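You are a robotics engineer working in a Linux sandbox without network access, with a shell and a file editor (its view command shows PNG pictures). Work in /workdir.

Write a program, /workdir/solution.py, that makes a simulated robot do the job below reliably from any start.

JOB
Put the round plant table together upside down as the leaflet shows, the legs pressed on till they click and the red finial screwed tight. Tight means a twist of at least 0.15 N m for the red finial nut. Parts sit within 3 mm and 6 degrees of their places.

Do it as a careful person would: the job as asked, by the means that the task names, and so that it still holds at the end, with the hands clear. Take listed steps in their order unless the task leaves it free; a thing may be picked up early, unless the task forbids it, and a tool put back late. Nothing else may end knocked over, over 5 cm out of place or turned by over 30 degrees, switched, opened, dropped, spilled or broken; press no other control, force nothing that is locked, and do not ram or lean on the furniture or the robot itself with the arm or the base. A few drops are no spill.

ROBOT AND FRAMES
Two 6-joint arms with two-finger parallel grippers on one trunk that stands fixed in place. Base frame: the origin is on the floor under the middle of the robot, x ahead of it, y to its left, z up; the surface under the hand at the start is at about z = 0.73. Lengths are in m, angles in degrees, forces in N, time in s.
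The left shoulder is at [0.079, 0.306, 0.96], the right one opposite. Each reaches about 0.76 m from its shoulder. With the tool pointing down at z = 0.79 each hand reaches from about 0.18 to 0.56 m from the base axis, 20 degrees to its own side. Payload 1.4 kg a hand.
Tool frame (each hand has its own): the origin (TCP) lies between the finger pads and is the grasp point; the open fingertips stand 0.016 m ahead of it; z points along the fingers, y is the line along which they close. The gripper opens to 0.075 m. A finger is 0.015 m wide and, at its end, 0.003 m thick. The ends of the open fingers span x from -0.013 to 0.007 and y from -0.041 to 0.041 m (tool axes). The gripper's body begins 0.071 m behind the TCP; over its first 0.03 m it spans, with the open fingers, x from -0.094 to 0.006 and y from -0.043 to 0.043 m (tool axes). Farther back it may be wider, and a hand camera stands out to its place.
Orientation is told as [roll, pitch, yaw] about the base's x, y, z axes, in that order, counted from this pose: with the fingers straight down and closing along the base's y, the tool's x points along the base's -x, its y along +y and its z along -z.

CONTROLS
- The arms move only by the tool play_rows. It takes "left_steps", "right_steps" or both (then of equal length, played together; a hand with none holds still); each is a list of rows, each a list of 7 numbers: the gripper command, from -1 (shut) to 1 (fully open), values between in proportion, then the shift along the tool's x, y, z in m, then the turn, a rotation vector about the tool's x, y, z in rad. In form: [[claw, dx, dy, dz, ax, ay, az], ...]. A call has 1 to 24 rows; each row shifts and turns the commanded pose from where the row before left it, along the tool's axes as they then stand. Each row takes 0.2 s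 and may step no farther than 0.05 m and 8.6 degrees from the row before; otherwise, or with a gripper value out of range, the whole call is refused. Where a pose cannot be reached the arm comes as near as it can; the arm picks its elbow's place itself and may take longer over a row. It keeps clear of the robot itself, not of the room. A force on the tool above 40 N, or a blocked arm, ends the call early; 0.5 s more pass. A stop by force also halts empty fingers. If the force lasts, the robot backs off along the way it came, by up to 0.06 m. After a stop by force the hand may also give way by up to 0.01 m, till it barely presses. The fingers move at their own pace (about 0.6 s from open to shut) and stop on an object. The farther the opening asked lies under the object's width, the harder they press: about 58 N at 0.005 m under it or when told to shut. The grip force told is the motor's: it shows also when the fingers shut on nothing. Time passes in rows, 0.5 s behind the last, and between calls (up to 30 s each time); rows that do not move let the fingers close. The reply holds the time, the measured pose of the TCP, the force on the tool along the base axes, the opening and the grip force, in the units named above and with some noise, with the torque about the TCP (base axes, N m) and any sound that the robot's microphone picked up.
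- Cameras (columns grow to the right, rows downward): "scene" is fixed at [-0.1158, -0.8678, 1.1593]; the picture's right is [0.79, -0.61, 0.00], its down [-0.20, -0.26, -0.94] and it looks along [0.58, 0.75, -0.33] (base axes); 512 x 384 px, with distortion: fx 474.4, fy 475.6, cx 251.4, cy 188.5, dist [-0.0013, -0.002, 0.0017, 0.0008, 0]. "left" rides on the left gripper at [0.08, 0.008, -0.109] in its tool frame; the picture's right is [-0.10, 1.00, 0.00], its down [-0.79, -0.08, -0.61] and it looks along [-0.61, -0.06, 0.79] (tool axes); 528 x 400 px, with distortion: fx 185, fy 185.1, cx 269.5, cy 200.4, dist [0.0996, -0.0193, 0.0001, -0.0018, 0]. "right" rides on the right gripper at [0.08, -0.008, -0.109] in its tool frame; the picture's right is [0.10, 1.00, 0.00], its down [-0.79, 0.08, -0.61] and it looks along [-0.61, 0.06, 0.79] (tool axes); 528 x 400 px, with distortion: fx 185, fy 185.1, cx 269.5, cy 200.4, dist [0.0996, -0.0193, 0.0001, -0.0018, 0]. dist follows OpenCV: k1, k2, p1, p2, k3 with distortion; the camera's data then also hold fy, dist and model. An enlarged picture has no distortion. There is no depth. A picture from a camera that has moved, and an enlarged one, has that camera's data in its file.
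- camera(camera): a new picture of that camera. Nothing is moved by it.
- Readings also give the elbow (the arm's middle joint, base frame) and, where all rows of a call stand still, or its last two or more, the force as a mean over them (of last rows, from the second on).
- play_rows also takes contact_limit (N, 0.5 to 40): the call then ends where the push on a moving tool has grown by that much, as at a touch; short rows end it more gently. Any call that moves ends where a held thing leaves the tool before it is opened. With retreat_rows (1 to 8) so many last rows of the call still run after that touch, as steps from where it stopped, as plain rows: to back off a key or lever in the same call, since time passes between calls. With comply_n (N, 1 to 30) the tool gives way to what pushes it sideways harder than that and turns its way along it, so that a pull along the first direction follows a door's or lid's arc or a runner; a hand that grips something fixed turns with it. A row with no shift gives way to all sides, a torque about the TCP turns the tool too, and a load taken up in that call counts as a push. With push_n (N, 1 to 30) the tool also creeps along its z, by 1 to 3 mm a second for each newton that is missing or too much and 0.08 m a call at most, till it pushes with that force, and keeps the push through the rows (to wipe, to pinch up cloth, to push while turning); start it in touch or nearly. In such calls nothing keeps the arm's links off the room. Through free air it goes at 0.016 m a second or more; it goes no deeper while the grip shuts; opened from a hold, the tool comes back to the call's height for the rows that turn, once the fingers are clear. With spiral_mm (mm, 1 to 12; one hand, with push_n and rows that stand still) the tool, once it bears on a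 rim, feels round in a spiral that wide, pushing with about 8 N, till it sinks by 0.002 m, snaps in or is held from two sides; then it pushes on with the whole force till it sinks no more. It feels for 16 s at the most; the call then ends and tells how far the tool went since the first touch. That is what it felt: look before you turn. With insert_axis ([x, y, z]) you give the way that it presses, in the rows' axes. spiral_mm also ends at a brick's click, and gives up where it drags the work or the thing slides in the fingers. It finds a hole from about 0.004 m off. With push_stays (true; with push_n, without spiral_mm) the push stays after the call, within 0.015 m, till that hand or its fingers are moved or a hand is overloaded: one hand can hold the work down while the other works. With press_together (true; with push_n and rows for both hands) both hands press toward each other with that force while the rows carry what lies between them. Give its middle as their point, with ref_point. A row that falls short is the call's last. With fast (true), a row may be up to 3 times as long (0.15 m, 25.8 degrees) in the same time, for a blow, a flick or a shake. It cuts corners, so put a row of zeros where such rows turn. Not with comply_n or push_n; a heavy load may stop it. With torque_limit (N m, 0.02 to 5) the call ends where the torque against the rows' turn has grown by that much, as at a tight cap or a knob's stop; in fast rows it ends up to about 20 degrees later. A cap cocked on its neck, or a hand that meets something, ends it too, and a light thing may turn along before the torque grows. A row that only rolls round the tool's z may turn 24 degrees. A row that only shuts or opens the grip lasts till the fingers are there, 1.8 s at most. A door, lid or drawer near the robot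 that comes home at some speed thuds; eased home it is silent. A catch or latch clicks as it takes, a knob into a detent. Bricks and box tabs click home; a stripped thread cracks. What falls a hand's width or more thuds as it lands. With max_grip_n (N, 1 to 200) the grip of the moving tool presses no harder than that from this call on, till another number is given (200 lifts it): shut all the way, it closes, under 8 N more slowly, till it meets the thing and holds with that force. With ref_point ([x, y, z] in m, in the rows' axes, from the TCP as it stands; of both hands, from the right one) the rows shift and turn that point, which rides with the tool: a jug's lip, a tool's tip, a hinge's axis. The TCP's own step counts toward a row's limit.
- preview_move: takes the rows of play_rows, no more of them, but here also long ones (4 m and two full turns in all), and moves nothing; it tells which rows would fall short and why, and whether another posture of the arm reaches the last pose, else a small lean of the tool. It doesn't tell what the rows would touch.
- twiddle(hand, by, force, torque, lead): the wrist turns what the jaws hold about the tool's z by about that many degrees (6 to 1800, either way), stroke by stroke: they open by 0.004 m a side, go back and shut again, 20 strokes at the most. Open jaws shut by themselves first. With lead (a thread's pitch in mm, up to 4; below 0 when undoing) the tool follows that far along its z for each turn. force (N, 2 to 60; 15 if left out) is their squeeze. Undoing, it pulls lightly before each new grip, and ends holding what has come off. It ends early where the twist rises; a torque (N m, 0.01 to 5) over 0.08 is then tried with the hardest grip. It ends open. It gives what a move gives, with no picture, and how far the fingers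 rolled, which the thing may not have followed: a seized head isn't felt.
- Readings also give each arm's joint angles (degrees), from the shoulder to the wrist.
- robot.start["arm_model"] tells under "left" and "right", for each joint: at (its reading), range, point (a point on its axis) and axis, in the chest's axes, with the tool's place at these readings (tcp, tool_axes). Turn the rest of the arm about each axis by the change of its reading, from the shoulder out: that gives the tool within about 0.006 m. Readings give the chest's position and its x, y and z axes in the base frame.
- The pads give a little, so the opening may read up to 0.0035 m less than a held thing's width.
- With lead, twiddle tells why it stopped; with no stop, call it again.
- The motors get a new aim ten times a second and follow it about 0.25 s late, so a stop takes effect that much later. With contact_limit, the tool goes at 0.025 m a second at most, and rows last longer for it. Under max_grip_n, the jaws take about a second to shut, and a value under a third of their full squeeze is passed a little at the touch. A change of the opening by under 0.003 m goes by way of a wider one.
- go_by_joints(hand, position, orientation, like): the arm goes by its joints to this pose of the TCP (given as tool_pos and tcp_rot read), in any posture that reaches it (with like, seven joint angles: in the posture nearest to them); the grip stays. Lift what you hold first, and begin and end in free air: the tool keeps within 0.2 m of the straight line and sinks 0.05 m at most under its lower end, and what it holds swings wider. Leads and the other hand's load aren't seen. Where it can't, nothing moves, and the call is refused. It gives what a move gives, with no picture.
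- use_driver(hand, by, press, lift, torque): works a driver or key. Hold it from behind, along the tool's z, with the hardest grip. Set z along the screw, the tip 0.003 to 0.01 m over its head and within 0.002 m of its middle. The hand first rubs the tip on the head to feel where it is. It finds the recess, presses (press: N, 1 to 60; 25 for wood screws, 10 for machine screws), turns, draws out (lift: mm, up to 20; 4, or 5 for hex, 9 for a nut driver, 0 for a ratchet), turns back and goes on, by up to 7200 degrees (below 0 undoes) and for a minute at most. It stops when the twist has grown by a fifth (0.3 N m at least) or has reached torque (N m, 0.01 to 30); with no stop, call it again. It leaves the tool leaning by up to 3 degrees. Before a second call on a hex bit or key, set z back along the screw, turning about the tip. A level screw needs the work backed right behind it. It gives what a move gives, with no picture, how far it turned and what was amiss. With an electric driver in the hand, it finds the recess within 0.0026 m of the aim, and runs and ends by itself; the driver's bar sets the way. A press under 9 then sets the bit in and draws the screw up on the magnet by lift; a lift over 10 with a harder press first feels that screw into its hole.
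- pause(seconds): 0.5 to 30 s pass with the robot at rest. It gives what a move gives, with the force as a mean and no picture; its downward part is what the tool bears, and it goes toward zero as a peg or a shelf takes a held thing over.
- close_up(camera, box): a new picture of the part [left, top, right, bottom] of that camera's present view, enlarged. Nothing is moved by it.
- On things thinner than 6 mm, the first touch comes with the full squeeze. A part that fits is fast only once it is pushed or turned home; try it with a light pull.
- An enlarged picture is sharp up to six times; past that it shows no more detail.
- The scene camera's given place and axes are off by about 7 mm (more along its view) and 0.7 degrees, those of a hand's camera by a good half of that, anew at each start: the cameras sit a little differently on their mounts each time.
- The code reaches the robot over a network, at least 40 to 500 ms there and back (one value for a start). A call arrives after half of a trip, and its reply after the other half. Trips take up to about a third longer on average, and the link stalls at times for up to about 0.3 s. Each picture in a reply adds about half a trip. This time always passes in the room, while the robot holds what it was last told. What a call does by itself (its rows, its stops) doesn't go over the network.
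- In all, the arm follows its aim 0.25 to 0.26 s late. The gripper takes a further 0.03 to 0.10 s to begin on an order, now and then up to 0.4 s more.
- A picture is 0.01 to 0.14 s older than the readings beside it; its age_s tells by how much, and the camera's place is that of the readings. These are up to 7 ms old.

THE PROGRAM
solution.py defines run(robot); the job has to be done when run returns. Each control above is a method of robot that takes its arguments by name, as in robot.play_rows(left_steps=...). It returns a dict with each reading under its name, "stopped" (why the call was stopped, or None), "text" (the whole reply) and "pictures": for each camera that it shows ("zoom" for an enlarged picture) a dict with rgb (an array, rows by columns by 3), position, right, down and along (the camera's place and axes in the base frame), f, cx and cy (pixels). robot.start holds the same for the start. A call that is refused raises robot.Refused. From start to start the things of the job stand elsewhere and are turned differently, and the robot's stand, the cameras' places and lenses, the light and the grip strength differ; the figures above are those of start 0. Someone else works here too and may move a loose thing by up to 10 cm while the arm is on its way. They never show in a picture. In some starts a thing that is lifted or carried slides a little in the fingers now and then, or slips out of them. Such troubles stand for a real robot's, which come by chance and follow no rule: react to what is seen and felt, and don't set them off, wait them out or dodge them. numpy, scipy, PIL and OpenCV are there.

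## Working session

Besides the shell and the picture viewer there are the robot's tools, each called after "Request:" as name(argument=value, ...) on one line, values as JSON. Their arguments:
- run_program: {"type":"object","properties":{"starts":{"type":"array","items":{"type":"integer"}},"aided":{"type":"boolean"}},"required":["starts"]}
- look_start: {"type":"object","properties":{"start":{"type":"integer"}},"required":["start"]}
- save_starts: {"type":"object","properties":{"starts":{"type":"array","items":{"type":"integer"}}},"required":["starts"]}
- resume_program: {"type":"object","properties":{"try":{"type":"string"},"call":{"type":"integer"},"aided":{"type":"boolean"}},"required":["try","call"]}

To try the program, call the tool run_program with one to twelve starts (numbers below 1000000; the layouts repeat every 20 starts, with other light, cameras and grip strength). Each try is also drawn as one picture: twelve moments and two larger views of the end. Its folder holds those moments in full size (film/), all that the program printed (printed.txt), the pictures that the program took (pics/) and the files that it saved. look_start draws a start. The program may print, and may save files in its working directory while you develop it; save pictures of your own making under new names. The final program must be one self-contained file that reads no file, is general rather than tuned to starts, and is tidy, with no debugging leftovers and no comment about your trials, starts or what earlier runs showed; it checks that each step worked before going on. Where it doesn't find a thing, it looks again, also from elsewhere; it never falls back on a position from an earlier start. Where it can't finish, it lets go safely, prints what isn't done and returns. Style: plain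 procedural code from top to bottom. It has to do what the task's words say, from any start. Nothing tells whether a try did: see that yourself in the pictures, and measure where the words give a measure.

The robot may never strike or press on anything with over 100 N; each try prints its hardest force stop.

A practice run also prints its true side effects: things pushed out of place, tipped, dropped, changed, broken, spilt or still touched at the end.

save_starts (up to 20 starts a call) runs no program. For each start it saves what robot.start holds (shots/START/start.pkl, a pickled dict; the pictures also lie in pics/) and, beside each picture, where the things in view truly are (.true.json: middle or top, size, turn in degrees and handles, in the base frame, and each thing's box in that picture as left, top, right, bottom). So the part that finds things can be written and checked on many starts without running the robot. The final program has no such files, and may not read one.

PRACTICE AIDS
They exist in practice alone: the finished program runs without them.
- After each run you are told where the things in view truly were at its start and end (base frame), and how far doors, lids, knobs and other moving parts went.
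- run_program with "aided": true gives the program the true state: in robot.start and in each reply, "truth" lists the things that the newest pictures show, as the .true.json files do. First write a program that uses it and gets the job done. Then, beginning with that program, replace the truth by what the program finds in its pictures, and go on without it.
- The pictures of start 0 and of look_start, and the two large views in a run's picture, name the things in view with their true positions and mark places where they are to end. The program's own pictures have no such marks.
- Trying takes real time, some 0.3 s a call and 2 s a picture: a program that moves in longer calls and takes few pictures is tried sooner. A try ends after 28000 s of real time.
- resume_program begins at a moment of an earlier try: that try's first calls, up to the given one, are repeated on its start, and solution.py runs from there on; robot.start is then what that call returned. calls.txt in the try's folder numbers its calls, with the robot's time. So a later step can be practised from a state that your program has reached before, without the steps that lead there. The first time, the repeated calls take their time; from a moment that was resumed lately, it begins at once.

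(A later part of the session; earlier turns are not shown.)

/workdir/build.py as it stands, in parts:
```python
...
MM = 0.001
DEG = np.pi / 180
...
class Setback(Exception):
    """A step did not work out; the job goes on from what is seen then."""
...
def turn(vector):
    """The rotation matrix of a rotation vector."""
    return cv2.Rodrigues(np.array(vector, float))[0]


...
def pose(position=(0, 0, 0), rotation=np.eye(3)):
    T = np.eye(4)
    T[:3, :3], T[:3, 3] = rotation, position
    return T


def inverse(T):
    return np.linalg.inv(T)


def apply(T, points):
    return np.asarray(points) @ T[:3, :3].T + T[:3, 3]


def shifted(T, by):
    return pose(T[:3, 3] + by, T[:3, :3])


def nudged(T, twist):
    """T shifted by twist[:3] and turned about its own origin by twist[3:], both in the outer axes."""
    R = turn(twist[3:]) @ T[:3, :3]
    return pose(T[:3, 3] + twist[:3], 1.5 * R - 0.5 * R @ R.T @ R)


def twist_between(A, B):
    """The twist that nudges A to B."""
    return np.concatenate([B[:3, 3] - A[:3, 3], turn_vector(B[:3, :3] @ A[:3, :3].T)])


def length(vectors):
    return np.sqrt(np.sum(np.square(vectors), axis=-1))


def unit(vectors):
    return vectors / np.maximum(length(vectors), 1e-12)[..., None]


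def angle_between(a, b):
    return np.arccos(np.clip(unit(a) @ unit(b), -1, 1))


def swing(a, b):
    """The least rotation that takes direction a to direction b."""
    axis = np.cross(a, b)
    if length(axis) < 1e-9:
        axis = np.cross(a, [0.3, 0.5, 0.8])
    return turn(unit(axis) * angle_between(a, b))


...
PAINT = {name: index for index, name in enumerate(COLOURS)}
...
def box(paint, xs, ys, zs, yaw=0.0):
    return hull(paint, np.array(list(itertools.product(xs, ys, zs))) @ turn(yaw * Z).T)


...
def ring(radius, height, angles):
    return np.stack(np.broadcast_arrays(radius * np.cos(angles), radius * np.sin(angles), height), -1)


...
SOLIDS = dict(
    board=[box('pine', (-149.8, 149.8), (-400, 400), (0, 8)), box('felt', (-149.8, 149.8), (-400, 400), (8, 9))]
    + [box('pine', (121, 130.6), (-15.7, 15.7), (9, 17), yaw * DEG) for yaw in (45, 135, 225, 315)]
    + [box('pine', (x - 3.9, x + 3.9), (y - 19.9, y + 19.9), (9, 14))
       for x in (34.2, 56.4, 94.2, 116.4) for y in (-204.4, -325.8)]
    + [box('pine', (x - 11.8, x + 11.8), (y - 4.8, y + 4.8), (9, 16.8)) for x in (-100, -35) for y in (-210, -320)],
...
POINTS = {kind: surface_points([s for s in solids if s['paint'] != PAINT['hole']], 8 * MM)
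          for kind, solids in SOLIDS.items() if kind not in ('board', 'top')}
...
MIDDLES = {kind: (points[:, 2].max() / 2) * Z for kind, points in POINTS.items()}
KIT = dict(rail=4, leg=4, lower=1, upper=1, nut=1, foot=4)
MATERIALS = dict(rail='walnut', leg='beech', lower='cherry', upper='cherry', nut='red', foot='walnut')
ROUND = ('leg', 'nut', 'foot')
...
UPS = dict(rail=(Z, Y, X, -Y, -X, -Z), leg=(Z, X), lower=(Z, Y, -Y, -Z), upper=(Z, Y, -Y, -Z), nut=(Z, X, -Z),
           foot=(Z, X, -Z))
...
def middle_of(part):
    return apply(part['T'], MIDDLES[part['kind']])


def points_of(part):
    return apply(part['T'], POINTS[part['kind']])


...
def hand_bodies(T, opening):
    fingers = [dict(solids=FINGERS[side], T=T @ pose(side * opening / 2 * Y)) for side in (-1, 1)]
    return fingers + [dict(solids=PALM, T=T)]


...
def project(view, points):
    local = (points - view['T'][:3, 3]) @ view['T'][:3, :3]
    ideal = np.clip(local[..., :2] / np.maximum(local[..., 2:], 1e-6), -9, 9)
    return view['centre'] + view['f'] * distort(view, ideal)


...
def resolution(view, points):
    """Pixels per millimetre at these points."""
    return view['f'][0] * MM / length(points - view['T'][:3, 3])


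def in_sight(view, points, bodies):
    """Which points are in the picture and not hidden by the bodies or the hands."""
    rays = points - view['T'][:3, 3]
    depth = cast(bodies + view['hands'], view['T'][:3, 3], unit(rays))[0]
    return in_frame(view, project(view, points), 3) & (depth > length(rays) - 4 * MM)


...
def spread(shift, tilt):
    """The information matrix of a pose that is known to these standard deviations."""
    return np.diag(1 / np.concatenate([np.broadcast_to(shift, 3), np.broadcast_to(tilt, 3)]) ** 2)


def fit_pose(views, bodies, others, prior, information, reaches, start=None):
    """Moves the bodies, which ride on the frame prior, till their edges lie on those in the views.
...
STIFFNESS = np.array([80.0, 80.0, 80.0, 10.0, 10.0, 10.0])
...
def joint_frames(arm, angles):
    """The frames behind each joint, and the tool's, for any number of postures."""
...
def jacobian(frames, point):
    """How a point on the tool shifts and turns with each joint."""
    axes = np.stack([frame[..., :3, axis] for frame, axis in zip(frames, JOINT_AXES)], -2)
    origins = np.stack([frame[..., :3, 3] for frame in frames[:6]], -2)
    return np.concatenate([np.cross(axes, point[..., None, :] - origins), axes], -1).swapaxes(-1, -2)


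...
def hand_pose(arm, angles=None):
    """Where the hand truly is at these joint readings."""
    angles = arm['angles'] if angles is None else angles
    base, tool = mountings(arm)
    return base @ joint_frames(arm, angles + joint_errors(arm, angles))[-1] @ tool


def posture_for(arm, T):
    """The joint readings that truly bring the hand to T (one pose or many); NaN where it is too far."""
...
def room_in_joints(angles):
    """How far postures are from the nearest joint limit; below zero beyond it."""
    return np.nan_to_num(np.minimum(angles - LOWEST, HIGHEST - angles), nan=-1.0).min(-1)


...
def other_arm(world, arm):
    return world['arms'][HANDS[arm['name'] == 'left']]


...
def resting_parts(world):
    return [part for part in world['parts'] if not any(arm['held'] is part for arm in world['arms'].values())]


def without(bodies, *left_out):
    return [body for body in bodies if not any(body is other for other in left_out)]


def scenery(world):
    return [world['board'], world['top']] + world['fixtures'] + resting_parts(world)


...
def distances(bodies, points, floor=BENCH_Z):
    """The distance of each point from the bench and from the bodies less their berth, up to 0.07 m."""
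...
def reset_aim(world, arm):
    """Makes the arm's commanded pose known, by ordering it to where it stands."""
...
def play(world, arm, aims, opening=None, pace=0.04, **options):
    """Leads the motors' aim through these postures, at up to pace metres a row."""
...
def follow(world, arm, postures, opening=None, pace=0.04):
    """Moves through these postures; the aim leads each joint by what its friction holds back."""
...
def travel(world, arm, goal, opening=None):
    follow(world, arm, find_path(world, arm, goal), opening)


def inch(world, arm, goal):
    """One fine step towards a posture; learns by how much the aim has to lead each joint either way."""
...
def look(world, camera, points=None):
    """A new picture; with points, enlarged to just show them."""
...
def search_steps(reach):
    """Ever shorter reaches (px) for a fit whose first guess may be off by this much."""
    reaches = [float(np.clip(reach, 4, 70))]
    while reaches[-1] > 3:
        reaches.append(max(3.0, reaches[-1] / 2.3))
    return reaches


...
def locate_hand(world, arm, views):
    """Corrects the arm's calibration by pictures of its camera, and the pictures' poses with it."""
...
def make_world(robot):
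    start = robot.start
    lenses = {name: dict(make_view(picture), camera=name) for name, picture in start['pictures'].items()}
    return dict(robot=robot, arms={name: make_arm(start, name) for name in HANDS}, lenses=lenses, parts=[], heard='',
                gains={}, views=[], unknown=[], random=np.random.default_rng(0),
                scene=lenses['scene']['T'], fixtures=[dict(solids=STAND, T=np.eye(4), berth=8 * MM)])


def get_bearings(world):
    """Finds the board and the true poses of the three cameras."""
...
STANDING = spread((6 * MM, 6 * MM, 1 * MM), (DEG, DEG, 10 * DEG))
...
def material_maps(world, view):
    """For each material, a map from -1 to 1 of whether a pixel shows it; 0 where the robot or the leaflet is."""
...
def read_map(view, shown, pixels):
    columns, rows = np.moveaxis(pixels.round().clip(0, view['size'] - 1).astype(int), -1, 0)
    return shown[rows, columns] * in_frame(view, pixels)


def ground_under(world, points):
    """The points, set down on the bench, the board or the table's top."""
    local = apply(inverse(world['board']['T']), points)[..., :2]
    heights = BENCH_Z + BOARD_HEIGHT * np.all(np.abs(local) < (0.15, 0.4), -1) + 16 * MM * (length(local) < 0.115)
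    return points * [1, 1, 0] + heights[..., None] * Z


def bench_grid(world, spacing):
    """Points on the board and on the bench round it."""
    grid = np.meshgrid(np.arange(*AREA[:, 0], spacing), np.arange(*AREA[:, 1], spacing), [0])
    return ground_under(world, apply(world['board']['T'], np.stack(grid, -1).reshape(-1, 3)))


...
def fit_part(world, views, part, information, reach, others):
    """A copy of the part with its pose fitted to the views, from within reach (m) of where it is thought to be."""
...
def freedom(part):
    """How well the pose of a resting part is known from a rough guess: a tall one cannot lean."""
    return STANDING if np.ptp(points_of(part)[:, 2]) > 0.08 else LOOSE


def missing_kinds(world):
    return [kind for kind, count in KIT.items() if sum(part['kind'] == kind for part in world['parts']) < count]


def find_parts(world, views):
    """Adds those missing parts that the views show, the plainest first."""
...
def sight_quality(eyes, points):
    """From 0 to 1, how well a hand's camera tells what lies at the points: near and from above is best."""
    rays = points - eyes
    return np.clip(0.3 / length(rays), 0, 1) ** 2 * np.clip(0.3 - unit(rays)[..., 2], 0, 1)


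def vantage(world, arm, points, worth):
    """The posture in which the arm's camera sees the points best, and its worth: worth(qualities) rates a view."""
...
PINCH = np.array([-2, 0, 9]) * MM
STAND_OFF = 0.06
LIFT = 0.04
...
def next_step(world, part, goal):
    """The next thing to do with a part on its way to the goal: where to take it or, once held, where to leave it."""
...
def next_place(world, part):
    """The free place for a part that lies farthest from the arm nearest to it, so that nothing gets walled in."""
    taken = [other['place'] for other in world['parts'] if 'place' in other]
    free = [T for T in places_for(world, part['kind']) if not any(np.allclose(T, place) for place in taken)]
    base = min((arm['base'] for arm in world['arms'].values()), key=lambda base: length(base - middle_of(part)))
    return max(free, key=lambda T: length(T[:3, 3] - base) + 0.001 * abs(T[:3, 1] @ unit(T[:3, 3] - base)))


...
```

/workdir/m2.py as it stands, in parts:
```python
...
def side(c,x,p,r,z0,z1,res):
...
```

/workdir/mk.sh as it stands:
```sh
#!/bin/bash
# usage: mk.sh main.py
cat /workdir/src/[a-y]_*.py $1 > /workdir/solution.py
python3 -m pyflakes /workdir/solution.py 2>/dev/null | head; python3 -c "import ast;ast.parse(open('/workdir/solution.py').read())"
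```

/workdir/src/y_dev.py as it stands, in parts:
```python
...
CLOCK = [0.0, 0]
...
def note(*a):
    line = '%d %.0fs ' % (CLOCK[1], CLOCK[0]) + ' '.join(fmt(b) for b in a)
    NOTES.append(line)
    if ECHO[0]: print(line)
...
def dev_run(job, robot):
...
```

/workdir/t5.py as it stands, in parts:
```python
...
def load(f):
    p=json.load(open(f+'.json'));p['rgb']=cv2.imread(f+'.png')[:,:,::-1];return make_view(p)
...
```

```bash
cd /workdir && cat > src/h_watch.py <<'EOF'


# ------------------------------------------------------------------------------------ keeping track of the loose parts

def loose_parts(world):
    return [part for part in resting_parts(world) if 'place' not in part]


def forget(world, part):
    """Strikes a part that is not where it was thought to be, and with it the pictures that still show it there."""
    note('forget', part['kind'], part['T'])  # DEV
    world.update(parts=without(world['parts'], part), views=[])


def has_gone(world, view, part):
    """Whether a view plainly shows the part's place without the part."""
    inner = middle_of(part) + 0.7 * (points_of(part) - middle_of(part))
    seen = in_sight(view, inner, without(scenery(world), part))
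    shown = read_map(view, material_maps(world, view)[MATERIALS[part['kind']]], project(view, inner[seen]))
    return seen.mean() > 0.7 and resolution(view, middle_of(part)) > 0.5 and shown.mean() < -0.8


def observe(world, arm):
    """Takes a picture with a hand's camera, finds the hand by it and brings the list of loose parts up to date."""
    view = look(world, arm['name'])
    if locate_hand(world, arm, [view]):
        for part in loose_parts(world):
            if has_gone(world, view, part):
                forget(world, part)
        world['views'] = world['views'][-9:] + [view]
    return view


def search(world, kinds):
    """Looks the bench over from ever new places till all parts of these kinds are found or no view is worth taking."""
    cells = bench_grid(world, 0.035) + 0.012 * Z
    cells = cells[distances(world['fixtures'], cells + 0.04 * Z) > 0]
    near = np.all(np.abs(apply(inverse(world['board']['T']), cells))[:, :2] < (0.22, 0.47), 1)
    weights, known = np.where(near, 1.0, 0.25), np.zeros(len(cells))
    if not any(view['camera'] == 'scene' for view in world['views']):
        world['views'].append(look(world, 'scene'))
    for _ in range(14):
        for view in world['views']:
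            if view['camera'] != 'scene':
                known = np.maximum(known, in_sight(view, cells, scenery(world)) * sight_quality(view['T'][:3, 3], cells))
        find_parts(world, world['views'])
        unseen = [box('hand', (-200, 300), (-480, 480), (0, 166))]
        world['unknown'] = [dict(solids=unseen, T=world['board']['T'])] * ('leg' in missing_kinds(world))
        if not set(kinds) & set(missing_kinds(world)):
            break
        offers = [(*vantage(world, arm, cells, lambda seen: np.maximum(seen - 0.8 * known, 0) ** 2 @ weights), arm)
                  for arm in world['arms'].values()]
        worth, goal, arm = max(offers, key=lambda offer: offer[0])
        note('search', missing_kinds(world), arm['name'], worth)  # DEV
        if not worth:
            break
        travel(world, arm, goal, 0.02)
        observe(world, arm)
    world['unknown'] = []


def rival_poses(part):
    """Poses that look much like a part's own: turned over, and for the squat parts leaning any way."""
    centre = pose(MIDDLES[part['kind']])
    poses = [part['T']]
    if part['kind'] in ('nut', 'foot'):
        poses += [nudged(part['T'] @ centre, np.concatenate([[0, 0, 0], ring(30 * DEG, 0.0, way)])) @ inverse(centre)
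                  for way in np.arange(0, 360, 90) * DEG]
    return poses + [T @ centre @ pose(rotation=turn(np.pi * X)) @ inverse(centre) for T in poses]


def settled(world, part):
    """The pose in which a part would rest flat on the ground, if it is all but in it."""
    for up in UPS[part['kind']]:
        if angle_between(part['T'][:3, :3] @ up, Z) < (7 if part['kind'] in ROUND else 3) * DEG:
            R = swing(part['T'][:3, :3] @ up, Z) @ part['T'][:3, :3]
            T = pose(middle_of(part) - R @ MIDDLES[part['kind']], R)
            points = apply(T, POINTS[part['kind']])
            gap = points[:, 2].min() - ground_under(world, points)[:, 2].max()
            return shifted(T, -gap * Z) if abs(gap) < 3 * MM else None


def examine(world, arm, part):
    """Measures a loose part closely from where the hand stands."""
    wide = observe(world, arm)
    middle, others = middle_of(part), without(scenery(world), part)
    if not any(part is other for other in world['parts']):
        raise Setback('the %s has gone' % part['kind'])
    close = look(world, arm['name'], points_of(part) + 0.012 * unit(points_of(part) - middle))
    fits = [fit_part(world, [close], dict(part, T=T), freedom(part), 0.008, others) for T in rival_poses(part)]
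    fits[0]['merit'] += 0.03
    best = max(fits, key=lambda fit: fit['merit'])
    if settled(world, best) is not None:
        best = fit_part(world, [close], dict(best, T=settled(world, best)), STANDING, 0.003, others)
    note('examine', part['kind'], part['T'], '->', best['T'], *[best[k] for k in ('good', 'share', 'count', 'colour', 'spill', 'seen', 'holes')], [f['merit'] for f in fits])  # DEV
    keep(world, 'examine', close, part=dict(part), best=best)  # DEV
    if best['share'] - best['spill'] < 0.5 or best['colour'] < -0.3:
        forget(world, part)
        raise Setback('the %s is not where it was' % part['kind'])
    part.update(best)
EOF
cat > src/i_work.py <<'EOF'


# --------------------------------------------------------------------------------------------- taking and leaving parts

# How far each part slides on over its dowels, tenons or stud.
ENTRY = dict(rail=10 * MM, leg=16 * MM, lower=21 * MM, upper=21 * MM, nut=7 * MM, foot=9 * MM)


def reach(arm, T):
    posture = posture_for(arm, T)
    if room_in_joints(posture) < -0.5 * DEG:
        raise Setback('out of the %s arm\'s reach' % arm['name'])
    return posture


def glide(world, arm, T, opening=None, pace=0.015):
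    """Moves the hand along a straight line."""
    start = hand_pose(arm)
    twist = twist_between(start, T)
    shares = np.linspace(0, 1, 2 + int(length(twist[:3]) / 0.02))[1:]
    follow(world, arm, [reach(arm, nudged(start, share * twist)) for share in shares], opening, pace)


def home_in(world, arm, T, points, tolerance, steps):
    """Inches the hand towards T till these points of the tool are within the tolerance (x, y, z) of their goals."""
    for step in range(steps + 1):
        miss = length((apply(T, points) - apply(hand_pose(arm), points)) / tolerance).max()
        note('  home', step, apply(hand_pose(arm), points[0]) - apply(T, points[0]), miss, (arm['angles'] - posture_for(arm, T))[None] / DEG)  # DEV
        if miss < 1 or step == steps:
            return miss
        inch(world, arm, reach(arm, T))


def park(world, arm):
    """Takes an arm out of the way, to its own side."""
    goal = np.array([55 * arm['side'], 0, 10, 80, 0, 0]) * DEG
    if length(goal - arm['angles']) > 5 * DEG:
        travel(world, arm, goal)


def held_pose(arm):
    return hand_pose(arm) @ arm['grip']


def measure_grip(world, arm, view, shift, tilt):
    """Measures how the held part sits between the fingers; since it was last known it may have slid by shift and tilt."""
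    part, hand = arm['held'], hand_pose(arm)
    pinch, axes = hand @ pose(PINCH), np.kron(np.eye(2), hand[:3, :3])
    bare = dict(view, hands=hand_bodies(hand, arm['opening']))
    fits = []
    for widening, lean in ((1, 0), (3, 0), (3, -12), (3, 12), (4, -25), (4, 25)):
        information = axes @ spread(np.array(shift) * widening, np.array(tilt) * widening) @ axes.T
        steps = search_steps(resolution(view, pinch[:3, 3]) * widening * (2 * max(shift) + max(tilt) * 0.06))
        fits.append(fit_pose([bare], [dict(part, T=held_pose(arm))], scenery(world), pinch, information, steps[:1] + steps,
                             pinch @ pose(rotation=turn(lean * DEG * Y))))
        if fits[-1]['share'] > 0.75:
            break
    best = max(fits, key=lambda fit: fit['share'])
    note('grip', twist_between(np.eye(4), inverse(pinch) @ best['T']), [f['share'] for f in fits], best['count'], arm['opening'] / MM)  # DEV
    keep(world, 'grip', bare, part=dict(part, T=held_pose(arm)), best=dict(part, T=best['T'] @ inverse(pinch) @ held_pose(arm)), hand=hand)  # DEV
    if best['share'] > 0.4:
        arm['grip'] = inverse(hand) @ best['T'] @ pose(-PINCH) @ arm['grip']


def take(world, part, step):
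    """Picks a loose part up."""
    arm, before = step['arm'], dict(part)
    park(world, other_arm(world, arm))
    travel(world, arm, reach(arm, step['tool'] @ pose(-STAND_OFF * Z)), max(step['opening'], 0.06))
    examine(world, arm, part)
    if part['kind'] in ROUND:
        R = swing(before['T'][:3, 2], part['T'][:3, 2])
        part['T'] = pose(part['T'][:3, 3], R @ before['T'][:3, :3])
    tool = part['T'] @ inverse(before['T']) @ step['tool']
    change = twist_between(step['tool'], tool)
    if length(change[:3]) > 0.012 or length(change[3:]) > 8 * DEG:
        return
    glide(world, arm, tool @ pose(-0.025 * Z), step['opening'])
    home_in(world, arm, tool @ pose(-0.022 * Z), [PINCH], np.array([1.5, 1.5, 4]) * MM, 2)
    glide(world, arm, tool @ pose(-0.002 * Z), pace=0.008)
    home_in(world, arm, tool, [PINCH], 1.5 * MM, 3)
    hand = hand_pose(arm)
    play(world, arm, [arm['aim']], 0)
    note('closed', arm['opening'] / MM, arm['squeeze'], twist_between(hand, hand_pose(arm)))  # DEV
    if not -5 * MM < arm['opening'] - step['width'] < 4 * MM + 0.02 * step['skew']:
        raise Setback('the fingers missed the %s' % part['kind'])
    offset = apply(inverse(hand_pose(arm)) @ tool, PINCH) - PINCH
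    arm.update(held=part, grip=shifted(step['grip'], offset * [1, 0, 1]))
    world['views'] = []
    glide(world, arm, shifted(tool, LIFT * Z))
    view = look(world, arm['name'], apply(held_pose(arm), POINTS[part['kind']] * 1.3 - 0.3 * MIDDLES[part['kind']]))
    measure_grip(world, arm, view, np.array([2, 0.7, 2]) * MM, np.array([2, 3, 2]) * DEG + 0.2 * step['skew'])


def let_go(world, arm, opening):
    """Eases the arm, opens the fingers and draws them back."""
    arm['held']['T'] = held_pose(arm)
    play(world, arm, [arm['angles']], pace=0.01)
    play(world, arm, [arm['aim']], opening)
    arm['held'] = None
    glide(world, arm, hand_pose(arm) @ pose(-STAND_OFF * Z))


def sight(world, arm, goal):
    """Finds the hand and the held part in one close picture of the place where it is to go."""
    around = apply(goal, ring(0.05, np.array([[-0.01], [0.02]]), np.arange(8) * np.pi / 4).reshape(-1, 3))
    view = look(world, arm['name'], np.vstack([around, apply(held_pose(arm), POINTS[arm['held']['kind']])]))
    found = locate_hand(world, arm, [view])
    measure_grip(world, arm, view, np.array([1, 0.4, 1]) * MM, np.array([0.7, 2, 0.7]) * DEG)
    return found


def mouths(kind):
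    """The middles of the holes by which a part goes on."""
    return np.array([solid['middle'] for solid in SOLIDS[kind] if solid['paint'] == PAINT['hole'] and solid['middle'][2] < MM])


def push(world, arm, T, forces, point):
    """Leads the aim beyond the pose T by as much as makes the hand bear on the point with each of the forces in turn."""
    posture = reach(arm, T)
    rates = jacobian(joint_frames(arm, posture), apply(joint_frames(arm, posture)[-1], point))
    play(world, arm, [posture + (force @ rates[:3]) / STIFFNESS for force in forces], pace=0.02)


def mount(world, arm, step):
    """Puts the held part on its dowels, tenons or stud."""
    part, kind = arm['held'], arm['held']['kind']
    goal = step['tool'] @ arm['grip']

    def tool(height):
        return shifted(goal, height * Z) @ inverse(arm['grip'])

    def line_up(height, tolerance, steps):
        return home_in(world, arm, tool(height), apply(arm['grip'], mouths(kind)), np.array(tolerance) * MM, steps)

    def offset():
        return apply(held_pose(arm), mouths(kind)) - apply(goal, mouths(kind))

    travel(world, arm, reach(arm, tool(ENTRY[kind] + 0.025)))
    observe(world, arm)
    glide(world, arm, tool(ENTRY[kind] + 0.01))
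    line_up(ENTRY[kind] + 0.007, (1.5, 1.5, 3), 1)
    for attempt in range(4):
        sight(world, arm, goal)
        line_up(ENTRY[kind] + 0.003, (0.6, 0.6, 2), 6)
        glide(world, arm, tool(0), pace=0.004)
        note('down', list(offset()), arm['force'] * MM)  # DEV
        push(world, arm, tool(0), [-2 * Z, -3 * Z, -3 * Z], apply(arm['grip'], np.zeros(3)))
        note('push3', list(offset()), arm['force'] * MM)  # DEV
        if offset()[:, 2].max() < ENTRY[kind] - 4 * MM or kind == 'nut':
            break
        glide(world, arm, tool(ENTRY[kind] + 0.008))
    for force in (8, 15, 22, 30) if kind == 'leg' else (8,):
        world['heard'] = ''
        push(world, arm, tool(0), [-force * Z] * 3, apply(arm['grip'], np.zeros(3)))
        note('push', force, list(offset()), arm['force'] * MM)  # DEV
        if 'click' in world['heard']:
            break
    play(world, arm, [arm['angles']], pace=0.02)
    sight(world, arm, goal)
    note('final', kind, attempt, list(offset()))  # DEV
    let_go(world, arm, step['opening'])
    part.update(T=step['T'], place=step['T'])


def set_down(world, arm, step):
    """Leaves the held part on the felt."""
    travel(world, arm, reach(arm, shifted(step['tool'], 0.03 * Z)))
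    observe(world, arm)
    glide(world, arm, shifted(step['tool'], 0.006 * Z))
    home_in(world, arm, shifted(step['tool'], 0.003 * Z), [PINCH], np.array([4, 4, 1.5]) * MM, 2)
    glide(world, arm, shifted(step['tool'], -0.002 * Z), pace=0.003)
    let_go(world, arm, step['opening'])


def install(world, part):
    """Brings a loose part to its place, with as many changes of grip as that takes."""
    goal = next_place(world, part)
    for _ in range(12):
        step = next_step(world, part, goal)
        if not step['arm']['held']:
            take(world, part, step)
        elif step['T'] is goal:
            return mount(world, step['arm'], step)
        else:
            set_down(world, step['arm'], step)
EOF
cat >> src/y_dev.py <<'EOF'
KEPT = []
def keep(world, tag, view, **more):
    v = dict(view, rgb=cv2.imencode('.png', view['rgb'].astype(np.uint8))[1]); v.pop('maps', None)
    KEPT.append(dict(tag=tag, call=CLOCK[1], view=v, scenery=[dict(b) for b in scenery(world)], gains=dict(world['gains']), **more))
EOF
python3 - <<'EOF'
p='/workdir/src/y_dev.py';s=open(p).read()
s=s.replace("    slim =","    pickle.dump(KEPT, open('kept.pkl', 'wb'))\n    slim =")
open(p,'w').write(s)
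EOF
cat > e6.py <<'EOF'


def job(robot):
    world = make_world(robot)
    get_bearings(world)
    for arm in world['arms'].values():
        reset_aim(world, arm)
    search(world, KIT)
    print('missing', missing_kinds(world), CLOCK)
    for kind in KIT:
        for part in sorted([p for p in loose_parts(world) if p['kind'] == kind], key=lambda p: min(length(middle_of(p) - a['base']) for a in world['arms'].values())):
            note('=====', kind, part['T'])
            install(world, part)

def run(robot):
    dev_run(job, robot)
EOF
./mk.sh e6.py
```

```text
(no output)
```

Request:
run_program(starts=[6,18], aided=true)

```text
start 6: the program ran to its end; ended at 259 s after 195 calls; force stops 0; side effects: stand leg is still touched; picture: runs/010_start6/film.png
truly, at the start (base frame, m): walnut apron rail middle [0.477, -0.279, 0.754], turned 99.0 degrees; walnut bun foot middle [0.577, 0.082, 0.74], turned -112.0 degrees; walnut apron rail middle [0.582, -0.457, 0.751], turned 12.0 degrees; walnut bun foot middle [0.543, 0.256, 0.749], turned 15.0 degrees; walnut apron rail middle [0.58, -0.241, 0.745], turned 103.0 degrees; walnut bun foot middle [0.404, 0.18, 0.749], turned 0.0 degrees; walnut apron rail middle [0.482, -0.387, 0.754], turned 5.0 degrees; walnut bun foot middle [0.203, 0.071, 0.74], turned -143.0 degrees; stretcher with the stud middle [0.37, -0.355, 0.756], turned -90.0 degrees; stretcher with the middle hole middle [0.305, -0.355, 0.753], turned -90.0 degrees; turned table leg middle [0.49, 0.265, 0.817], turned -90.0 degrees; turned table leg middle [0.49, 0.203, 0.817], turned -90.0 degrees; turned table leg middle [0.49, 0.141, 0.817], turned -90.0 degrees; turned table leg middle [0.49, 0.079, 0.817],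 turned -90.0 degrees; red finial nut middle [0.29, 0.283, 0.748], turned -97.0 degrees; round plant table top middle [0.405, -0.09, 0.755], turned -90.0 degrees
truly, at the end (base frame, m): walnut apron rail middle [0.466, -0.091, 0.77], turned 90.0 degrees; walnut bun foot middle [0.577, 0.082, 0.74], turned -112.0 degrees; walnut apron rail middle [0.346, -0.092, 0.77], turned 90.0 degrees; walnut bun foot middle [0.543, 0.256, 0.749], turned 15.0 degrees; walnut apron rail middle [0.406, -0.152, 0.77], turned 0.0 degrees; walnut bun foot middle [0.404, 0.18, 0.749], turned 0.0 degrees; walnut apron rail middle [0.406, -0.032, 0.77], turned 0.0 degrees; stretcher with the stud middle [0.37, -0.355, 0.756], turned -90.0 degrees; stretcher with the middle hole middle [0.305, -0.355, 0.753], turned -90.0 degrees; turned table leg middle [0.466, -0.152, 0.834], turned -91.0 degrees; turned table leg middle [0.49, 0.203, 0.817], turned -90.0 degrees; turned table leg middle [0.49, 0.141, 0.817], turned -90.0 degrees; turned table leg middle [0.49, 0.079, 0.817], turned -90.0 degrees; round plant table top middle [0.406, -0.092, 0.755], turned -90.0 degrees; plant table parts board middle [0.405, -0.09, 0.74], turned -90.0 degrees; plant table leaflet middle [0.733, -0.005, 0.863], turned -89.0 degrees
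missing [] [47.9, 22]
job(rec)
    ~~~^^^^^
  File "solution.py", line 1714, in job
    install(world, part)
    ~~~~~~~^^^^^^^^^^^^^
  File "solution.py", line 1648, in install
    return mount(world, step['arm'], step)
  File "solution.py", line 1619, in mount
    push(world, arm, tool(0), [-force * Z] * 3, apply(arm['grip'], np.zeros(3)))
    ~~~~^^^^^^^^^^^^^^^^^^^^^^^^^^^^^^^^^^^^^^^^^^^^^^^^^^^^^^^^^^^^^^^^^^^^^^^^
  File "solution.py", line 1586, in push
    play(world, arm, [posture + (force @ rates[:3]) / STIFFNESS for force in forces], pace=0.02)
    ~~~~^^^^^^^^^^^^^^^^^^^^^^^^^^^^^^^^^^^^^^^^^^^^^^^^^^^^^^^^^^^^^^^^^^^^^^^^^^^^^^^^^^^^^^^^
  File "solution.py", line 766, in play
    raise Setback('the %s arm was stopped: %s' % (arm['name'], reply['stopped']))
<run_path>.Setback: the left arm was stopped: stopped in row 5 (left hand): the arm was blocked; the commanded pose is now the measured one

calls 195 pics 43 real 431 cpu 21

start 18: the program ran to its end; ended at 171 s after 142 calls; force stops 0; side effects: stand leg is still touched; picture: runs/010_start18/film.png
truly, at the start (base frame, m): walnut apron rail middle [0.574, -0.234, 0.75], turned 121.0 degrees; walnut bun foot middle [0.315, 0.303, 0.749], turned -40.0 degrees; walnut apron rail middle [0.42, -0.463, 0.754], turned 90.0 degrees; walnut bun foot middle [0.58, 0.099, 0.74], turned -23.0 degrees; walnut apron rail middle [0.431, -0.346, 0.754], turned 110.0 degrees; walnut bun foot middle [0.332, 0.232, 0.749], turned -105.0 degrees; walnut apron rail middle [0.487, -0.364, 0.754], turned 83.0 degrees; walnut bun foot middle [0.582, -0.069, 0.74], turned 32.0 degrees; stretcher with the stud middle [0.548, -0.436, 0.748], turned -77.0 degrees; stretcher with the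 middle hole middle [0.305, -0.355, 0.753], turned -90.0 degrees; turned table leg middle [0.49, 0.265, 0.817], turned -90.0 degrees; turned table leg middle [0.49, 0.203, 0.817], turned -90.0 degrees; turned table leg middle [0.49, 0.141, 0.817], turned -90.0 degrees; turned table leg middle [0.49, 0.079, 0.817], turned -90.0 degrees; red finial nut middle [0.443, 0.089, 0.748], turned -161.0 degrees; round plant table top middle [0.405, -0.09, 0.755], turned -90.0 degrees
truly, at the end (base frame, m): walnut apron rail middle [0.346, -0.092, 0.77], turned 90.0 degrees; walnut bun foot middle [0.315, 0.303, 0.749], turned -40.0 degrees; walnut apron rail middle [0.407, -0.032, 0.77], turned 180.0 degrees; walnut bun foot middle [0.58, 0.099, 0.74], turned -23.0 degrees; walnut apron rail middle [0.466, -0.092, 0.771], turned -90.0 degrees; walnut apron rail middle [0.406, -0.152, 0.771], turned 0.0 degrees; walnut bun foot middle [0.582, -0.069, 0.74], turned 32.0 degrees; stretcher with the stud middle [0.548, -0.436, 0.748], turned -77.0 degrees; stretcher with the middle hole middle [0.305, -0.355, 0.753], turned -90.0 degrees; turned table leg middle [0.466, -0.152, 0.834], turned -90.0 degrees; turned table leg middle [0.49, 0.203, 0.817], turned -90.0 degrees; turned table leg middle [0.49, 0.141, 0.817], turned -90.0 degrees; turned table leg middle [0.49, 0.079, 0.817], turned -90.0 degrees; red finial nut middle [0.443, 0.089, 0.748], turned -161.0 degrees; round plant table top middle [0.407, -0.092, 0.755], turned -90.0 degrees; plant table parts board middle [0.405, -0.09, 0.74], turned -90.0 degrees
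missing [] [2.6, 4]
job(rec)
    ~~~^^^^^
  File "solution.py", line 1714, in job
    install(world, part)
    ~~~~~~~^^^^^^^^^^^^^
  File "solution.py", line 1648, in install
    return mount(world, step['arm'], step)
  File "solution.py", line 1619, in mount
    push(world, arm, tool(0), [-force * Z] * 3, apply(arm['grip'], np.zeros(3)))
    ~~~~^^^^^^^^^^^^^^^^^^^^^^^^^^^^^^^^^^^^^^^^^^^^^^^^^^^^^^^^^^^^^^^^^^^^^^^^
  File "solution.py", line 1586, in push
    play(world, arm, [posture + (force @ rates[:3]) / STIFFNESS for force in forces], pace=0.02)
    ~~~~^^^^^^^^^^^^^^^^^^^^^^^^^^^^^^^^^^^^^^^^^^^^^^^^^^^^^^^^^^^^^^^^^^^^^^^^^^^^^^^^^^^^^^^^
  File "solution.py", line 766, in play
    raise Setback('the %s arm was stopped: %s' % (arm['name'], reply['stopped']))
<run_path>.Setback: the left arm was stopped: stopped in row 5 (left hand): the arm was blocked; the commanded pose is now the measured one

calls 142 pics 31 real 337 cpu 13
```

```bash
cd /workdir && awk '/===== rail/{n++} n==1' runs/010_start6/notes.txt | cut -c1-200; echo; awk '/===== leg/{n++} n==1' runs/010_start6/notes.txt | cut -c1-260
```

```text
22 48s ===== rail <472.6 -280.0 738.2 yaw 97.3 tilt 1.2>
22 48s plan rail 2 2 [[right 1 [0 0] 1] [right 0 [0 0] 1]]
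26 60s locate right [0.7 1.2 -1.3|0.12 0.23 0.23] 0.85 171 0.411
27 60s examine rail <472.6 -280.0 738.2 yaw 97.3 tilt 1.2> -> <473.3 -279.4 737.8 yaw 98.7 tilt 0.2> True 0.916 113 0.903 0.0133 1 0 [1.16 0.607]
28 62s   home 0 (0.6 2.6 6.5) 2.43 [[ 0.466 -0.672 -0.469  0.996 -0.256  0.27 ]]
29 63s   home 1 (0.5 1.6 3.1) 1.35 [[ 0.276 -0.281 -0.298  0.493 -0.161  0.161]]
30 64s   home 2 (0.4 -0.6 -0.0) 0.491 [[-0.025 -0.095  0.208 -0.339 -0.16  -0.032]]
31 65s   home 0 (0.8 -0.7 4.2) 2.88 [[-0.038 -0.501 -0.185  0.507 -0.165 -0.029]]
32 66s   home 1 (-0.9 -0.6 0.2) 0.738 [[-0.041  0.005 -0.063  0.302 -0.069 -0.011]]
33 67s closed 12.2 57.5 [0.2 -0.1 -0.0|-0.05 -0.04 0.09]
35 69s grip [0.3 0.0 0.1|0.24 -0.06 0.48] [0.828] 91.9 12.2
35 69s plan rail 1 1 [[right 0 [0 0] 1]]
37 72s locate right [0.4 0.2 -0.2|0.05 -0.10 -0.01] 0.876 272 0.375
38 73s   home 0 (-0.4 0.8 7.9) 2.72 [[ 0.146 -0.558 -0.822  1.43  -0.074  0.061]]
39 74s   home 1 (0.5 -0.4 4.5) 1.54 [[-0.037 -0.303 -0.473  0.751 -0.102  0.026]]
40 74s locate right [-0.5 0.3 0.1|-0.05 -0.21 0.02] 0.894 230 0.246
40 74s grip [-0.1 -0.0 -0.0|0.22 0.05 -0.15] [0.794] 102 12.2
40 74s   home 0 (0.3 -0.1 8.6) 4.35 [[ 0.14  -1.063 -0.014  0.728 -0.404  0.038]]
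41 75s   home 1 (0.1 -0.2 -0.2) 0.511 [[-0.001 -0.146  0.331 -0.356 -0.087  0.062]]
42 77s down [(0.1 -0.2 2.1) (0.2 -0.2 2.0)] (-1.1 -0.5 0.0)
43 78s push3 [(-0.0 -0.3 -1.0) (0.1 -0.3 -1.0)] (-0.7 -0.8 2.3)
44 79s push 8 [(-0.3 0.2 -1.9) (-0.3 0.2 -1.9)] (0.9 0.1 6.8)
46 80s locate right [0.3 -0.1 0.6|-0.03 -0.17 -0.01] 0.899 217 0.197
46 80s grip [-0.6 0.1 1.0|0.15 -0.86 0.13] [0.861] 70.6 12.2
46 80s final rail 0 [(-0.0 0.9 -2.2) (0.2 0.9 -1.3)]

166 220s ===== leg <490.0 265.9 739.3 yaw -0.1 tilt 0.7>
166 220s plan leg 2.49 2 [[left 36 [0 0] 1.16] [left 37 [0 0] 1.33]]
169 229s locate left [1.3 0.6 0.0|0.06 0.03 0.10] 0.854 214 0.701
170 229s examine leg <490.0 265.9 739.3 yaw -0.1 tilt 0.7> -> <490.3 264.3 739.4 yaw -0.0 tilt 0.1> False 0.868 132 -0.0607 0 1 0 [0.88 0.434]
171 231s   home 0 (-2.4 0.7 4.3) 1.98 [[ 0.126 -0.692 -0.074  0.951 -0.035  0.293]]
172 232s   home 1 (-1.3 -1.6 1.7) 1.44 [[-0.181 -0.356  0.122  0.219 -0.032 -0.115]]
173 233s   home 2 (-1.6 -1.8 -2.1) 1.68 [[-0.195  0.213  0.105  0.104 -0.039 -0.282]]
174 234s   home 0 (-0.7 1.4 3.4) 2.49 [[ 0.358 -0.43  -0.076  0.507 -0.459  0.271]]
175 235s   home 1 (-0.3 -0.7 2.6) 1.8 [[ 0.053 -0.356  0.033  0.131 -0.368 -0.055]]
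176 236s   home 2 (-0.9 -0.1 -1.7) 1.26 [[-0.131  0.165  0.004  0.072  0.348 -0.276]]
177 237s   home 3 (-1.0 -1.0 -0.9) 1.11 [[-0.157  0.07   0.041  0.095  0.091 -0.094]]
178 238s closed 22.6 57.9 [0.2 0.2 -0.0|0.04 -0.06 -0.04]
180 240s grip [-0.0 -0.0 -0.5|-0.46 -0.33 0.35] [0.863] 116 22.6
180 240s plan leg 1.33 1 [[left 37 [0 0] 1.33]]
182 244s locate left [-1.0 -0.1 1.5|-0.14 -0.01 -0.09] 0.888 255 0.839
183 245s   home 0 (-0.9 1.6 -9.1) 3.25 [[-0.074  1.573 -1.337  0.692  0.332 -0.191]]
184 246s   home 1 (-1.2 1.5 -9.3) 3.36 [[-0.089  1.593 -1.338  0.718  0.255 -0.071]]
185 246s locate left [0.4 0.1 0.0|0.00 -0.03 -0.04] 0.884 417 0.422
185 246s grip [-0.1 0.0 -0.0|0.03 -0.40 -0.02] [0.876] 124 22.6
185 246s   home 0 (-0.4 0.8 -5.2) 2.98 [[-0.014  1.129 -1.212  0.659  0.099 -0.044]]
186 247s   home 1 (0.1 -0.1 -2.9) 1.46 [[-0.018  0.801 -0.986  0.467  0.063 -0.041]]
187 248s   home 2 (0.0 0.0 -3.1) 1.56 [[-0.02   0.799 -0.943  0.448  0.06  -0.035]]
188 249s   home 3 (0.0 -0.0 -2.8) 1.41 [[-0.018  0.758 -0.925  0.443  0.061 -0.044]]
189 250s   home 4 (-0.2 0.3 -1.6) 1.03 [[-0.011  0.389 -0.473  0.281  0.09  -0.109]]
190 251s   home 5 (-0.6 0.5 -2.3) 1.77 [[-0.015  0.444 -0.443  0.296  0.017 -0.027]]
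191 251s   home 6 (-0.9 0.7 -2.4) 2.26 [[-0.018  0.28  -0.119  0.133  0.019 -0.046]]
192 254s down [(-0.0 -1.9 1.6)] (5.9 -6.4 1.6)
193 255s TEXT play_rows None [heard: snap]
193 255s push3 [(-1.9 0.8 -1.4)] (-4.3 4.4 1.8)
194 257s push 8 [(-1.9 1.7 -2.1)] (-1.8 1.4 6.3)
195 259s TEXT play_rows stopped in row 5 (left hand): the arm was blocked; the commanded pose is now the measured one [stops so far: 1 stopped in row 5 (left hand): the arm was blocked; the commanded pose is now the measured one]
```

```bash
cd /workdir && grep -hE "====|down|push|final|closed" runs/010_start6/notes.txt runs/010_start18/notes.txt | cut -c1-150 | tail -62
```

```text
42 77s down [(0.1 -0.2 2.1) (0.2 -0.2 2.0)] (-1.1 -0.5 0.0)
43 78s push3 [(-0.0 -0.3 -1.0) (0.1 -0.3 -1.0)] (-0.7 -0.8 2.3)
44 79s push 8 [(-0.3 0.2 -1.9) (-0.3 0.2 -1.9)] (0.9 0.1 6.8)
46 80s final rail 0 [(-0.0 0.9 -2.2) (0.2 0.9 -1.3)]
49 85s ===== rail <476.5 -388.0 738.4 yaw 5.4 tilt 1.2>
58 96s closed 12.2 58 [-0.4 0.0 -0.7|0.02 0.12 0.04]
72 112s down [(-1.0 -0.5 0.9) (-1.0 -0.6 1.0)] (-1.8 -2.0 0.4)
73 113s push3 [(-0.0 -0.5 -0.5) (-0.0 -0.5 -0.4)] (-1.3 -1.8 2.3)
74 114s push 8 [(0.2 -1.0 -1.4) (0.2 -1.0 -1.2)] (-2.1 -1.4 7.0)
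76 116s final rail 0 [(-0.2 -0.7 -0.4) (-0.2 -0.8 -0.5)]
79 120s ===== rail <576.5 -242.2 730.2 yaw 102.2 tilt 2.2>
88 131s closed 12.2 57.8 [-0.6 -0.2 -1.0|0.01 -0.10 0.02]
102 147s down [(0.4 -0.3 1.4) (0.4 -0.4 1.4)] (1.2 0.9 1.1)
103 149s push3 [(0.7 -0.4 -0.5) (0.7 -0.4 -0.4)] (-0.3 0.4 1.1)
104 150s push 8 [(0.6 -0.8 -1.8) (0.6 -0.8 -1.8)] (3.2 1.1 8.8)
106 151s final rail 0 [(0.9 -0.5 -1.1) (0.9 -0.4 -0.9)]
109 155s ===== rail <574.5 -457.6 735.1 yaw 12.4 tilt 8.4>
119 167s closed 12 58.1 [0.1 -0.0 -0.5|-0.03 -0.07 0.08]
133 184s down [(4.1 1.8 8.7) (4.1 1.8 9.0)] (-0.6 -1.5 9.4)
134 185s push3 [(4.0 1.9 8.6) (4.0 1.9 9.0)] (-0.1 -0.3 9.3)
141 192s down [(1.6 1.2 8.4) (1.6 1.2 8.7)] (-0.5 -0.9 9.1)
142 194s push3 [(1.8 0.7 8.3) (1.9 0.7 8.6)] (-0.6 0.4 9.2)
150 202s down [(1.3 0.2 8.0) (1.4 0.2 8.3)] (-1.9 -3.0 8.1)
151 203s push3 [(1.3 0.2 7.9) (1.4 0.2 8.2)] (-2.2 -1.3 8.7)
159 211s down [(-0.8 0.6 0.4) (-0.9 0.6 0.5)] (0.6 -0.5 0.6)
160 212s push3 [(-0.6 0.5 0.3) (-0.8 0.5 0.3)] (0.9 1.0 1.4)
161 214s push 8 [(-1.2 -0.7 -1.6) (-1.4 -0.7 -1.9)] (-0.6 0.2 5.3)
163 215s final rail 3 [(-0.6 0.8 -0.7) (-0.8 0.8 -0.6)]
166 220s ===== leg <490.0 265.9 739.3 yaw -0.1 tilt 0.7>
178 238s closed 22.6 57.9 [0.2 0.2 -0.0|0.04 -0.06 -0.04]
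192 254s down [(-0.0 -1.9 1.6)] (5.9 -6.4 1.6)
193 255s push3 [(-1.9 0.8 -1.4)] (-4.3 4.4 1.8)
194 257s push 8 [(-1.9 1.7 -2.1)] (-1.8 1.4 6.3)
4 3s ===== rail <432.6 -344.7 737.9 yaw 110.0 tilt 0.3>
13 17s closed 12.2 53.7 [-0.4 0.1 -1.2|0.00 -0.02 0.01]
27 34s down [(0.9 0.9 8.3) (0.9 0.9 8.1)] (-1.3 -0.5 3.3)
28 36s push3 [(-0.1 0.0 0.1) (-0.1 0.0 0.1)] (4.9 2.9 3.1)
29 37s push 8 [(-0.6 -0.0 -1.4) (-0.7 -0.0 -1.4)] (2.7 1.8 8.7)
31 38s final rail 0 [(-0.2 -0.1 -0.6) (-0.2 -0.1 -0.6)]
34 42s ===== rail <421.0 -461.4 737.8 yaw 90.5 tilt 0.4>
43 55s closed 12.2 53.4 [-0.5 0.3 -0.8|0.08 0.14 0.01]
52 66s down [(0.3 0.2 0.7) (0.3 0.3 1.0)] (3.3 2.5 0.3)
53 67s push3 [(0.2 -0.1 -0.7) (0.2 -0.0 -0.4)] (2.5 0.8 3.5)
54 69s push 8 [(-0.1 -0.5 -1.5) (-0.1 -0.5 -1.2)] (1.5 1.3 8.1)
56 70s final rail 0 [(-0.2 -0.1 -0.2) (-0.2 -0.0 0.2)]
59 74s ===== rail <488.4 -362.8 738.8 yaw 82.6 tilt 2.0>
67 83s closed 12.2 54.4 [0.4 -0.0 0.0|-0.01 -0.08 0.07]
81 97s down [(1.3 0.1 8.0) (1.3 0.2 8.4)] (-1.0 -1.7 4.0)
82 98s push3 [(-0.3 -0.8 -0.2) (-0.3 -0.7 -0.5)] (-2.0 -0.6 3.1)
83 100s push 8 [(-0.0 -1.0 -1.1) (-0.0 -0.9 -1.4)] (0.1 0.1 7.1)
85 100s final rail 0 [(-0.1 -0.7 -0.1) (-0.1 -0.6 -0.4)]
88 104s ===== rail <572.1 -232.3 735.6 yaw 121.1 tilt 12.9>
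99 118s closed 12.2 54.3 [1.9 0.5 2.9|0.08 -0.28 -0.03]
109 129s down [(-0.2 -0.4 3.1) (-0.2 -0.4 3.1)] (-0.6 -1.1 3.0)
110 130s push3 [(-0.3 -0.1 2.8) (-0.4 -0.1 2.8)] (-2.7 -2.7 3.7)
111 131s push 8 [(0.2 0.9 1.3) (0.2 0.9 1.5)] (-1.8 -1.7 8.1)
113 132s final rail 0 [(0.1 -0.2 1.9) (0.1 -0.2 2.4)]
116 136s ===== leg <492.4 267.7 739.4 yaw 0.3 tilt 0.6>
126 152s closed 22.8 53.8 [0.1 -0.7 -0.0|0.00 -0.02 -0.09]
139 166s down [(-0.2 0.8 1.0)] (-0.8 0.9 -1.2)
140 168s push3 [(-0.6 1.3 0.4)] (0.5 -1.4 2.0)
141 169s push 8 [(-1.6 1.7 -2.0)] (1.0 -1.3 6.7)
```

```bash
cd /workdir && awk '$1>=121 && $1<=160' runs/010_start6/notes.txt | cut -c1-200; grep TEXT runs/010_start18/notes.txt | cut -c1-100; python3 - <<'EOF'
import pickle,collections
st,log=pickle.load(open('runs/010_start6/log.pkl','rb'))
d=collections.defaultdict(list)
for n,k,r,t in log: d[n+('_1' if n=='play_rows' and len(list(k.values())[0])==1 else '')].append(t)
for n,v in d.items(): print(n,len(v),sum(v)/len(v))
EOF
```

```text
121 169s grip [0.5 -0.1 -1.0|-0.33 0.86 0.20] [0.909] 111 12
121 169s plan rail 1.23 1 [[right 30 [0 0] 1.23]]
123 174s locate right [0.4 0.3 -0.1|-0.28 -0.26 0.02] 0.9 329 0.339
124 175s   home 0 (-2.7 -0.9 4.8) 2.58 [[ 0.231 -1.232  0.349  0.94  -0.225 -0.168]]
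125 176s   home 1 (-3.6 -1.6 -1.0) 2.75 [[ 0.137 -0.036  0.235  0.497 -0.147  0.017]]
126 176s locate right [0.1 0.7 0.1|-0.04 -0.03 -0.04] 0.869 403 0.176
126 176s grip [-0.0 0.0 0.0|0.04 -0.16 0.01] [0.868] 111 12
126 176s   home 0 (-3.6 -0.8 3.0) 6.38 [[ 0.214 -0.711  0.046  1.159 -0.115  0.21 ]]
127 177s   home 1 (0.7 -0.4 0.7) 1.45 [[-0.081 -0.117 -0.03   0.053 -0.06  -0.082]]
128 178s   home 2 (1.9 0.5 -0.1) 3.43 [[-0.1    0.065  0.001 -0.489  0.037  0.001]]
129 179s   home 3 (0.6 0.0 0.3) 1.06 [[-0.057 -0.024 -0.041 -0.037  0.026 -0.037]]
130 180s   home 4 (-4.4 -2.6 -2.4) 8.69 [[-0.053 -0.015  0.677  0.026  0.064 -0.075]]
131 181s   home 5 (-3.0 -1.9 -1.3) 6.07 [[-0.062 -0.025  0.376  0.201  0.067 -0.089]]
132 182s   home 6 (2.6 1.2 1.2) 4.74 [[-0.064  0.018 -0.357 -0.03   0.066 -0.099]]
133 184s down [(4.1 1.8 8.7) (4.1 1.8 9.0)] (-0.6 -1.5 9.4)
134 185s push3 [(4.0 1.9 8.6) (4.0 1.9 9.0)] (-0.1 -0.3 9.3)
136 186s locate right [-0.1 -0.1 -0.5|-0.10 0.09 -0.08] 0.855 401 0.217
136 186s grip [0.0 -0.1 0.0|0.15 0.01 0.09] [0.848] 112 12
136 186s   home 0 (-2.2 -1.6 0.7) 4.54 [[-0.013 -0.065 -0.252  1.023 -0.101  0.169]]
137 188s   home 1 (-0.8 -1.1 -1.0) 2.8 [[-0.027  0.03   0.212  0.028 -0.034 -0.557]]
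138 188s   home 2 (-0.9 -0.9 -0.8) 2.44 [[-0.023  0.025  0.172  0.031 -0.024 -0.305]]
139 189s   home 3 (-0.4 -0.6 -0.5) 1.33 [[-0.031  0.026  0.103 -0.012  0.006 -0.194]]
140 190s   home 4 (-0.1 -0.4 -0.1) 0.732 [[-0.024 -0.031  0.055  0.029 -0.002 -0.181]]
141 192s down [(1.6 1.2 8.4) (1.6 1.2 8.7)] (-0.5 -0.9 9.1)
142 194s push3 [(1.8 0.7 8.3) (1.9 0.7 8.6)] (-0.6 0.4 9.2)
144 195s locate right [-0.1 0.0 -0.4|-0.02 0.03 -0.08] 0.854 411 0.183
144 195s grip [-0.0 0.1 0.1|0.01 0.02 -0.12] [0.853] 109 12
144 195s   home 0 (-4.0 -2.2 0.2) 7.64 [[-0.085 -0.192  0.087  1.012  0.143 -0.002]]
145 196s   home 1 (1.0 -0.0 0.2) 1.95 [[-0.094 -0.05   0.065 -0.292 -0.009  0.069]]
146 197s   home 2 (-0.6 -0.7 -1.5) 1.81 [[-0.078  0.311 -0.048  0.065  0.046 -0.047]]
147 198s   home 3 (-1.1 -1.1 -1.9) 2.8 [[-0.08   0.232  0.215 -0.197  0.022 -0.014]]
148 199s   home 4 (-0.8 -0.9 -1.4) 2.2 [[-0.082  0.214  0.059  0.031  0.064 -0.134]]
149 200s   home 5 (0.2 -0.3 -0.4) 0.668 [[-0.084  0.205 -0.23   0.245  0.058 -0.113]]
150 202s down [(1.3 0.2 8.0) (1.4 0.2 8.3)] (-1.9 -3.0 8.1)
151 203s push3 [(1.3 0.2 7.9) (1.4 0.2 8.2)] (-2.2 -1.3 8.7)
153 204s locate right [0.1 -0.2 -0.4|-0.15 -0.04 -0.03] 0.862 406 0.209
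153 204s grip [-0.0 0.0 0.0|0.06 -0.00 -0.05] [0.858] 106 12
153 204s   home 0 (-2.6 -2.4 2.9) 6.11 [[-0.041 -0.564 -0.18   1.524 -0.149 -0.168]]
154 206s   home 1 (-0.0 -0.9 1.9) 1.77 [[-0.05  -0.42   0.049  0.344 -0.138 -0.095]]
155 207s   home 2 (-2.3 -1.6 -1.7) 4.75 [[-0.049  0.151  0.234  0.12  -0.002 -0.052]]
156 208s   home 3 (2.2 0.7 0.5) 3.79 [[-0.057  0.06  -0.202 -0.166 -0.004 -0.17 ]]
157 208s   home 4 (1.7 0.7 0.4) 3.06 [[-0.051  0.074 -0.208 -0.104  0.047 -0.066]]
158 209s   home 5 (-0.2 0.0 0.2) 0.457 [[-0.007  0.065 -0.194  0.32   0.056 -0.02 ]]
159 211s down [(-0.8 0.6 0.4) (-0.9 0.6 0.5)] (0.6 -0.5 0.6)
160 212s push3 [(-0.6 0.5 0.3) (-0.8 0.5 0.3)] (0.9 1.0 1.4)
141 169s TEXT play_rows None [heard: snap]
142 171s TEXT play_rows stopped in row 5 (left hand): the arm was blocked; the commanded pose is now
close_up 24 1.073291043440501
go_by_joints 2 0.7650460004806519
play_rows 74 3.353565915210827
camera 19 1.3136861324310303
play_rows_1 76 1.4237918194971586
```

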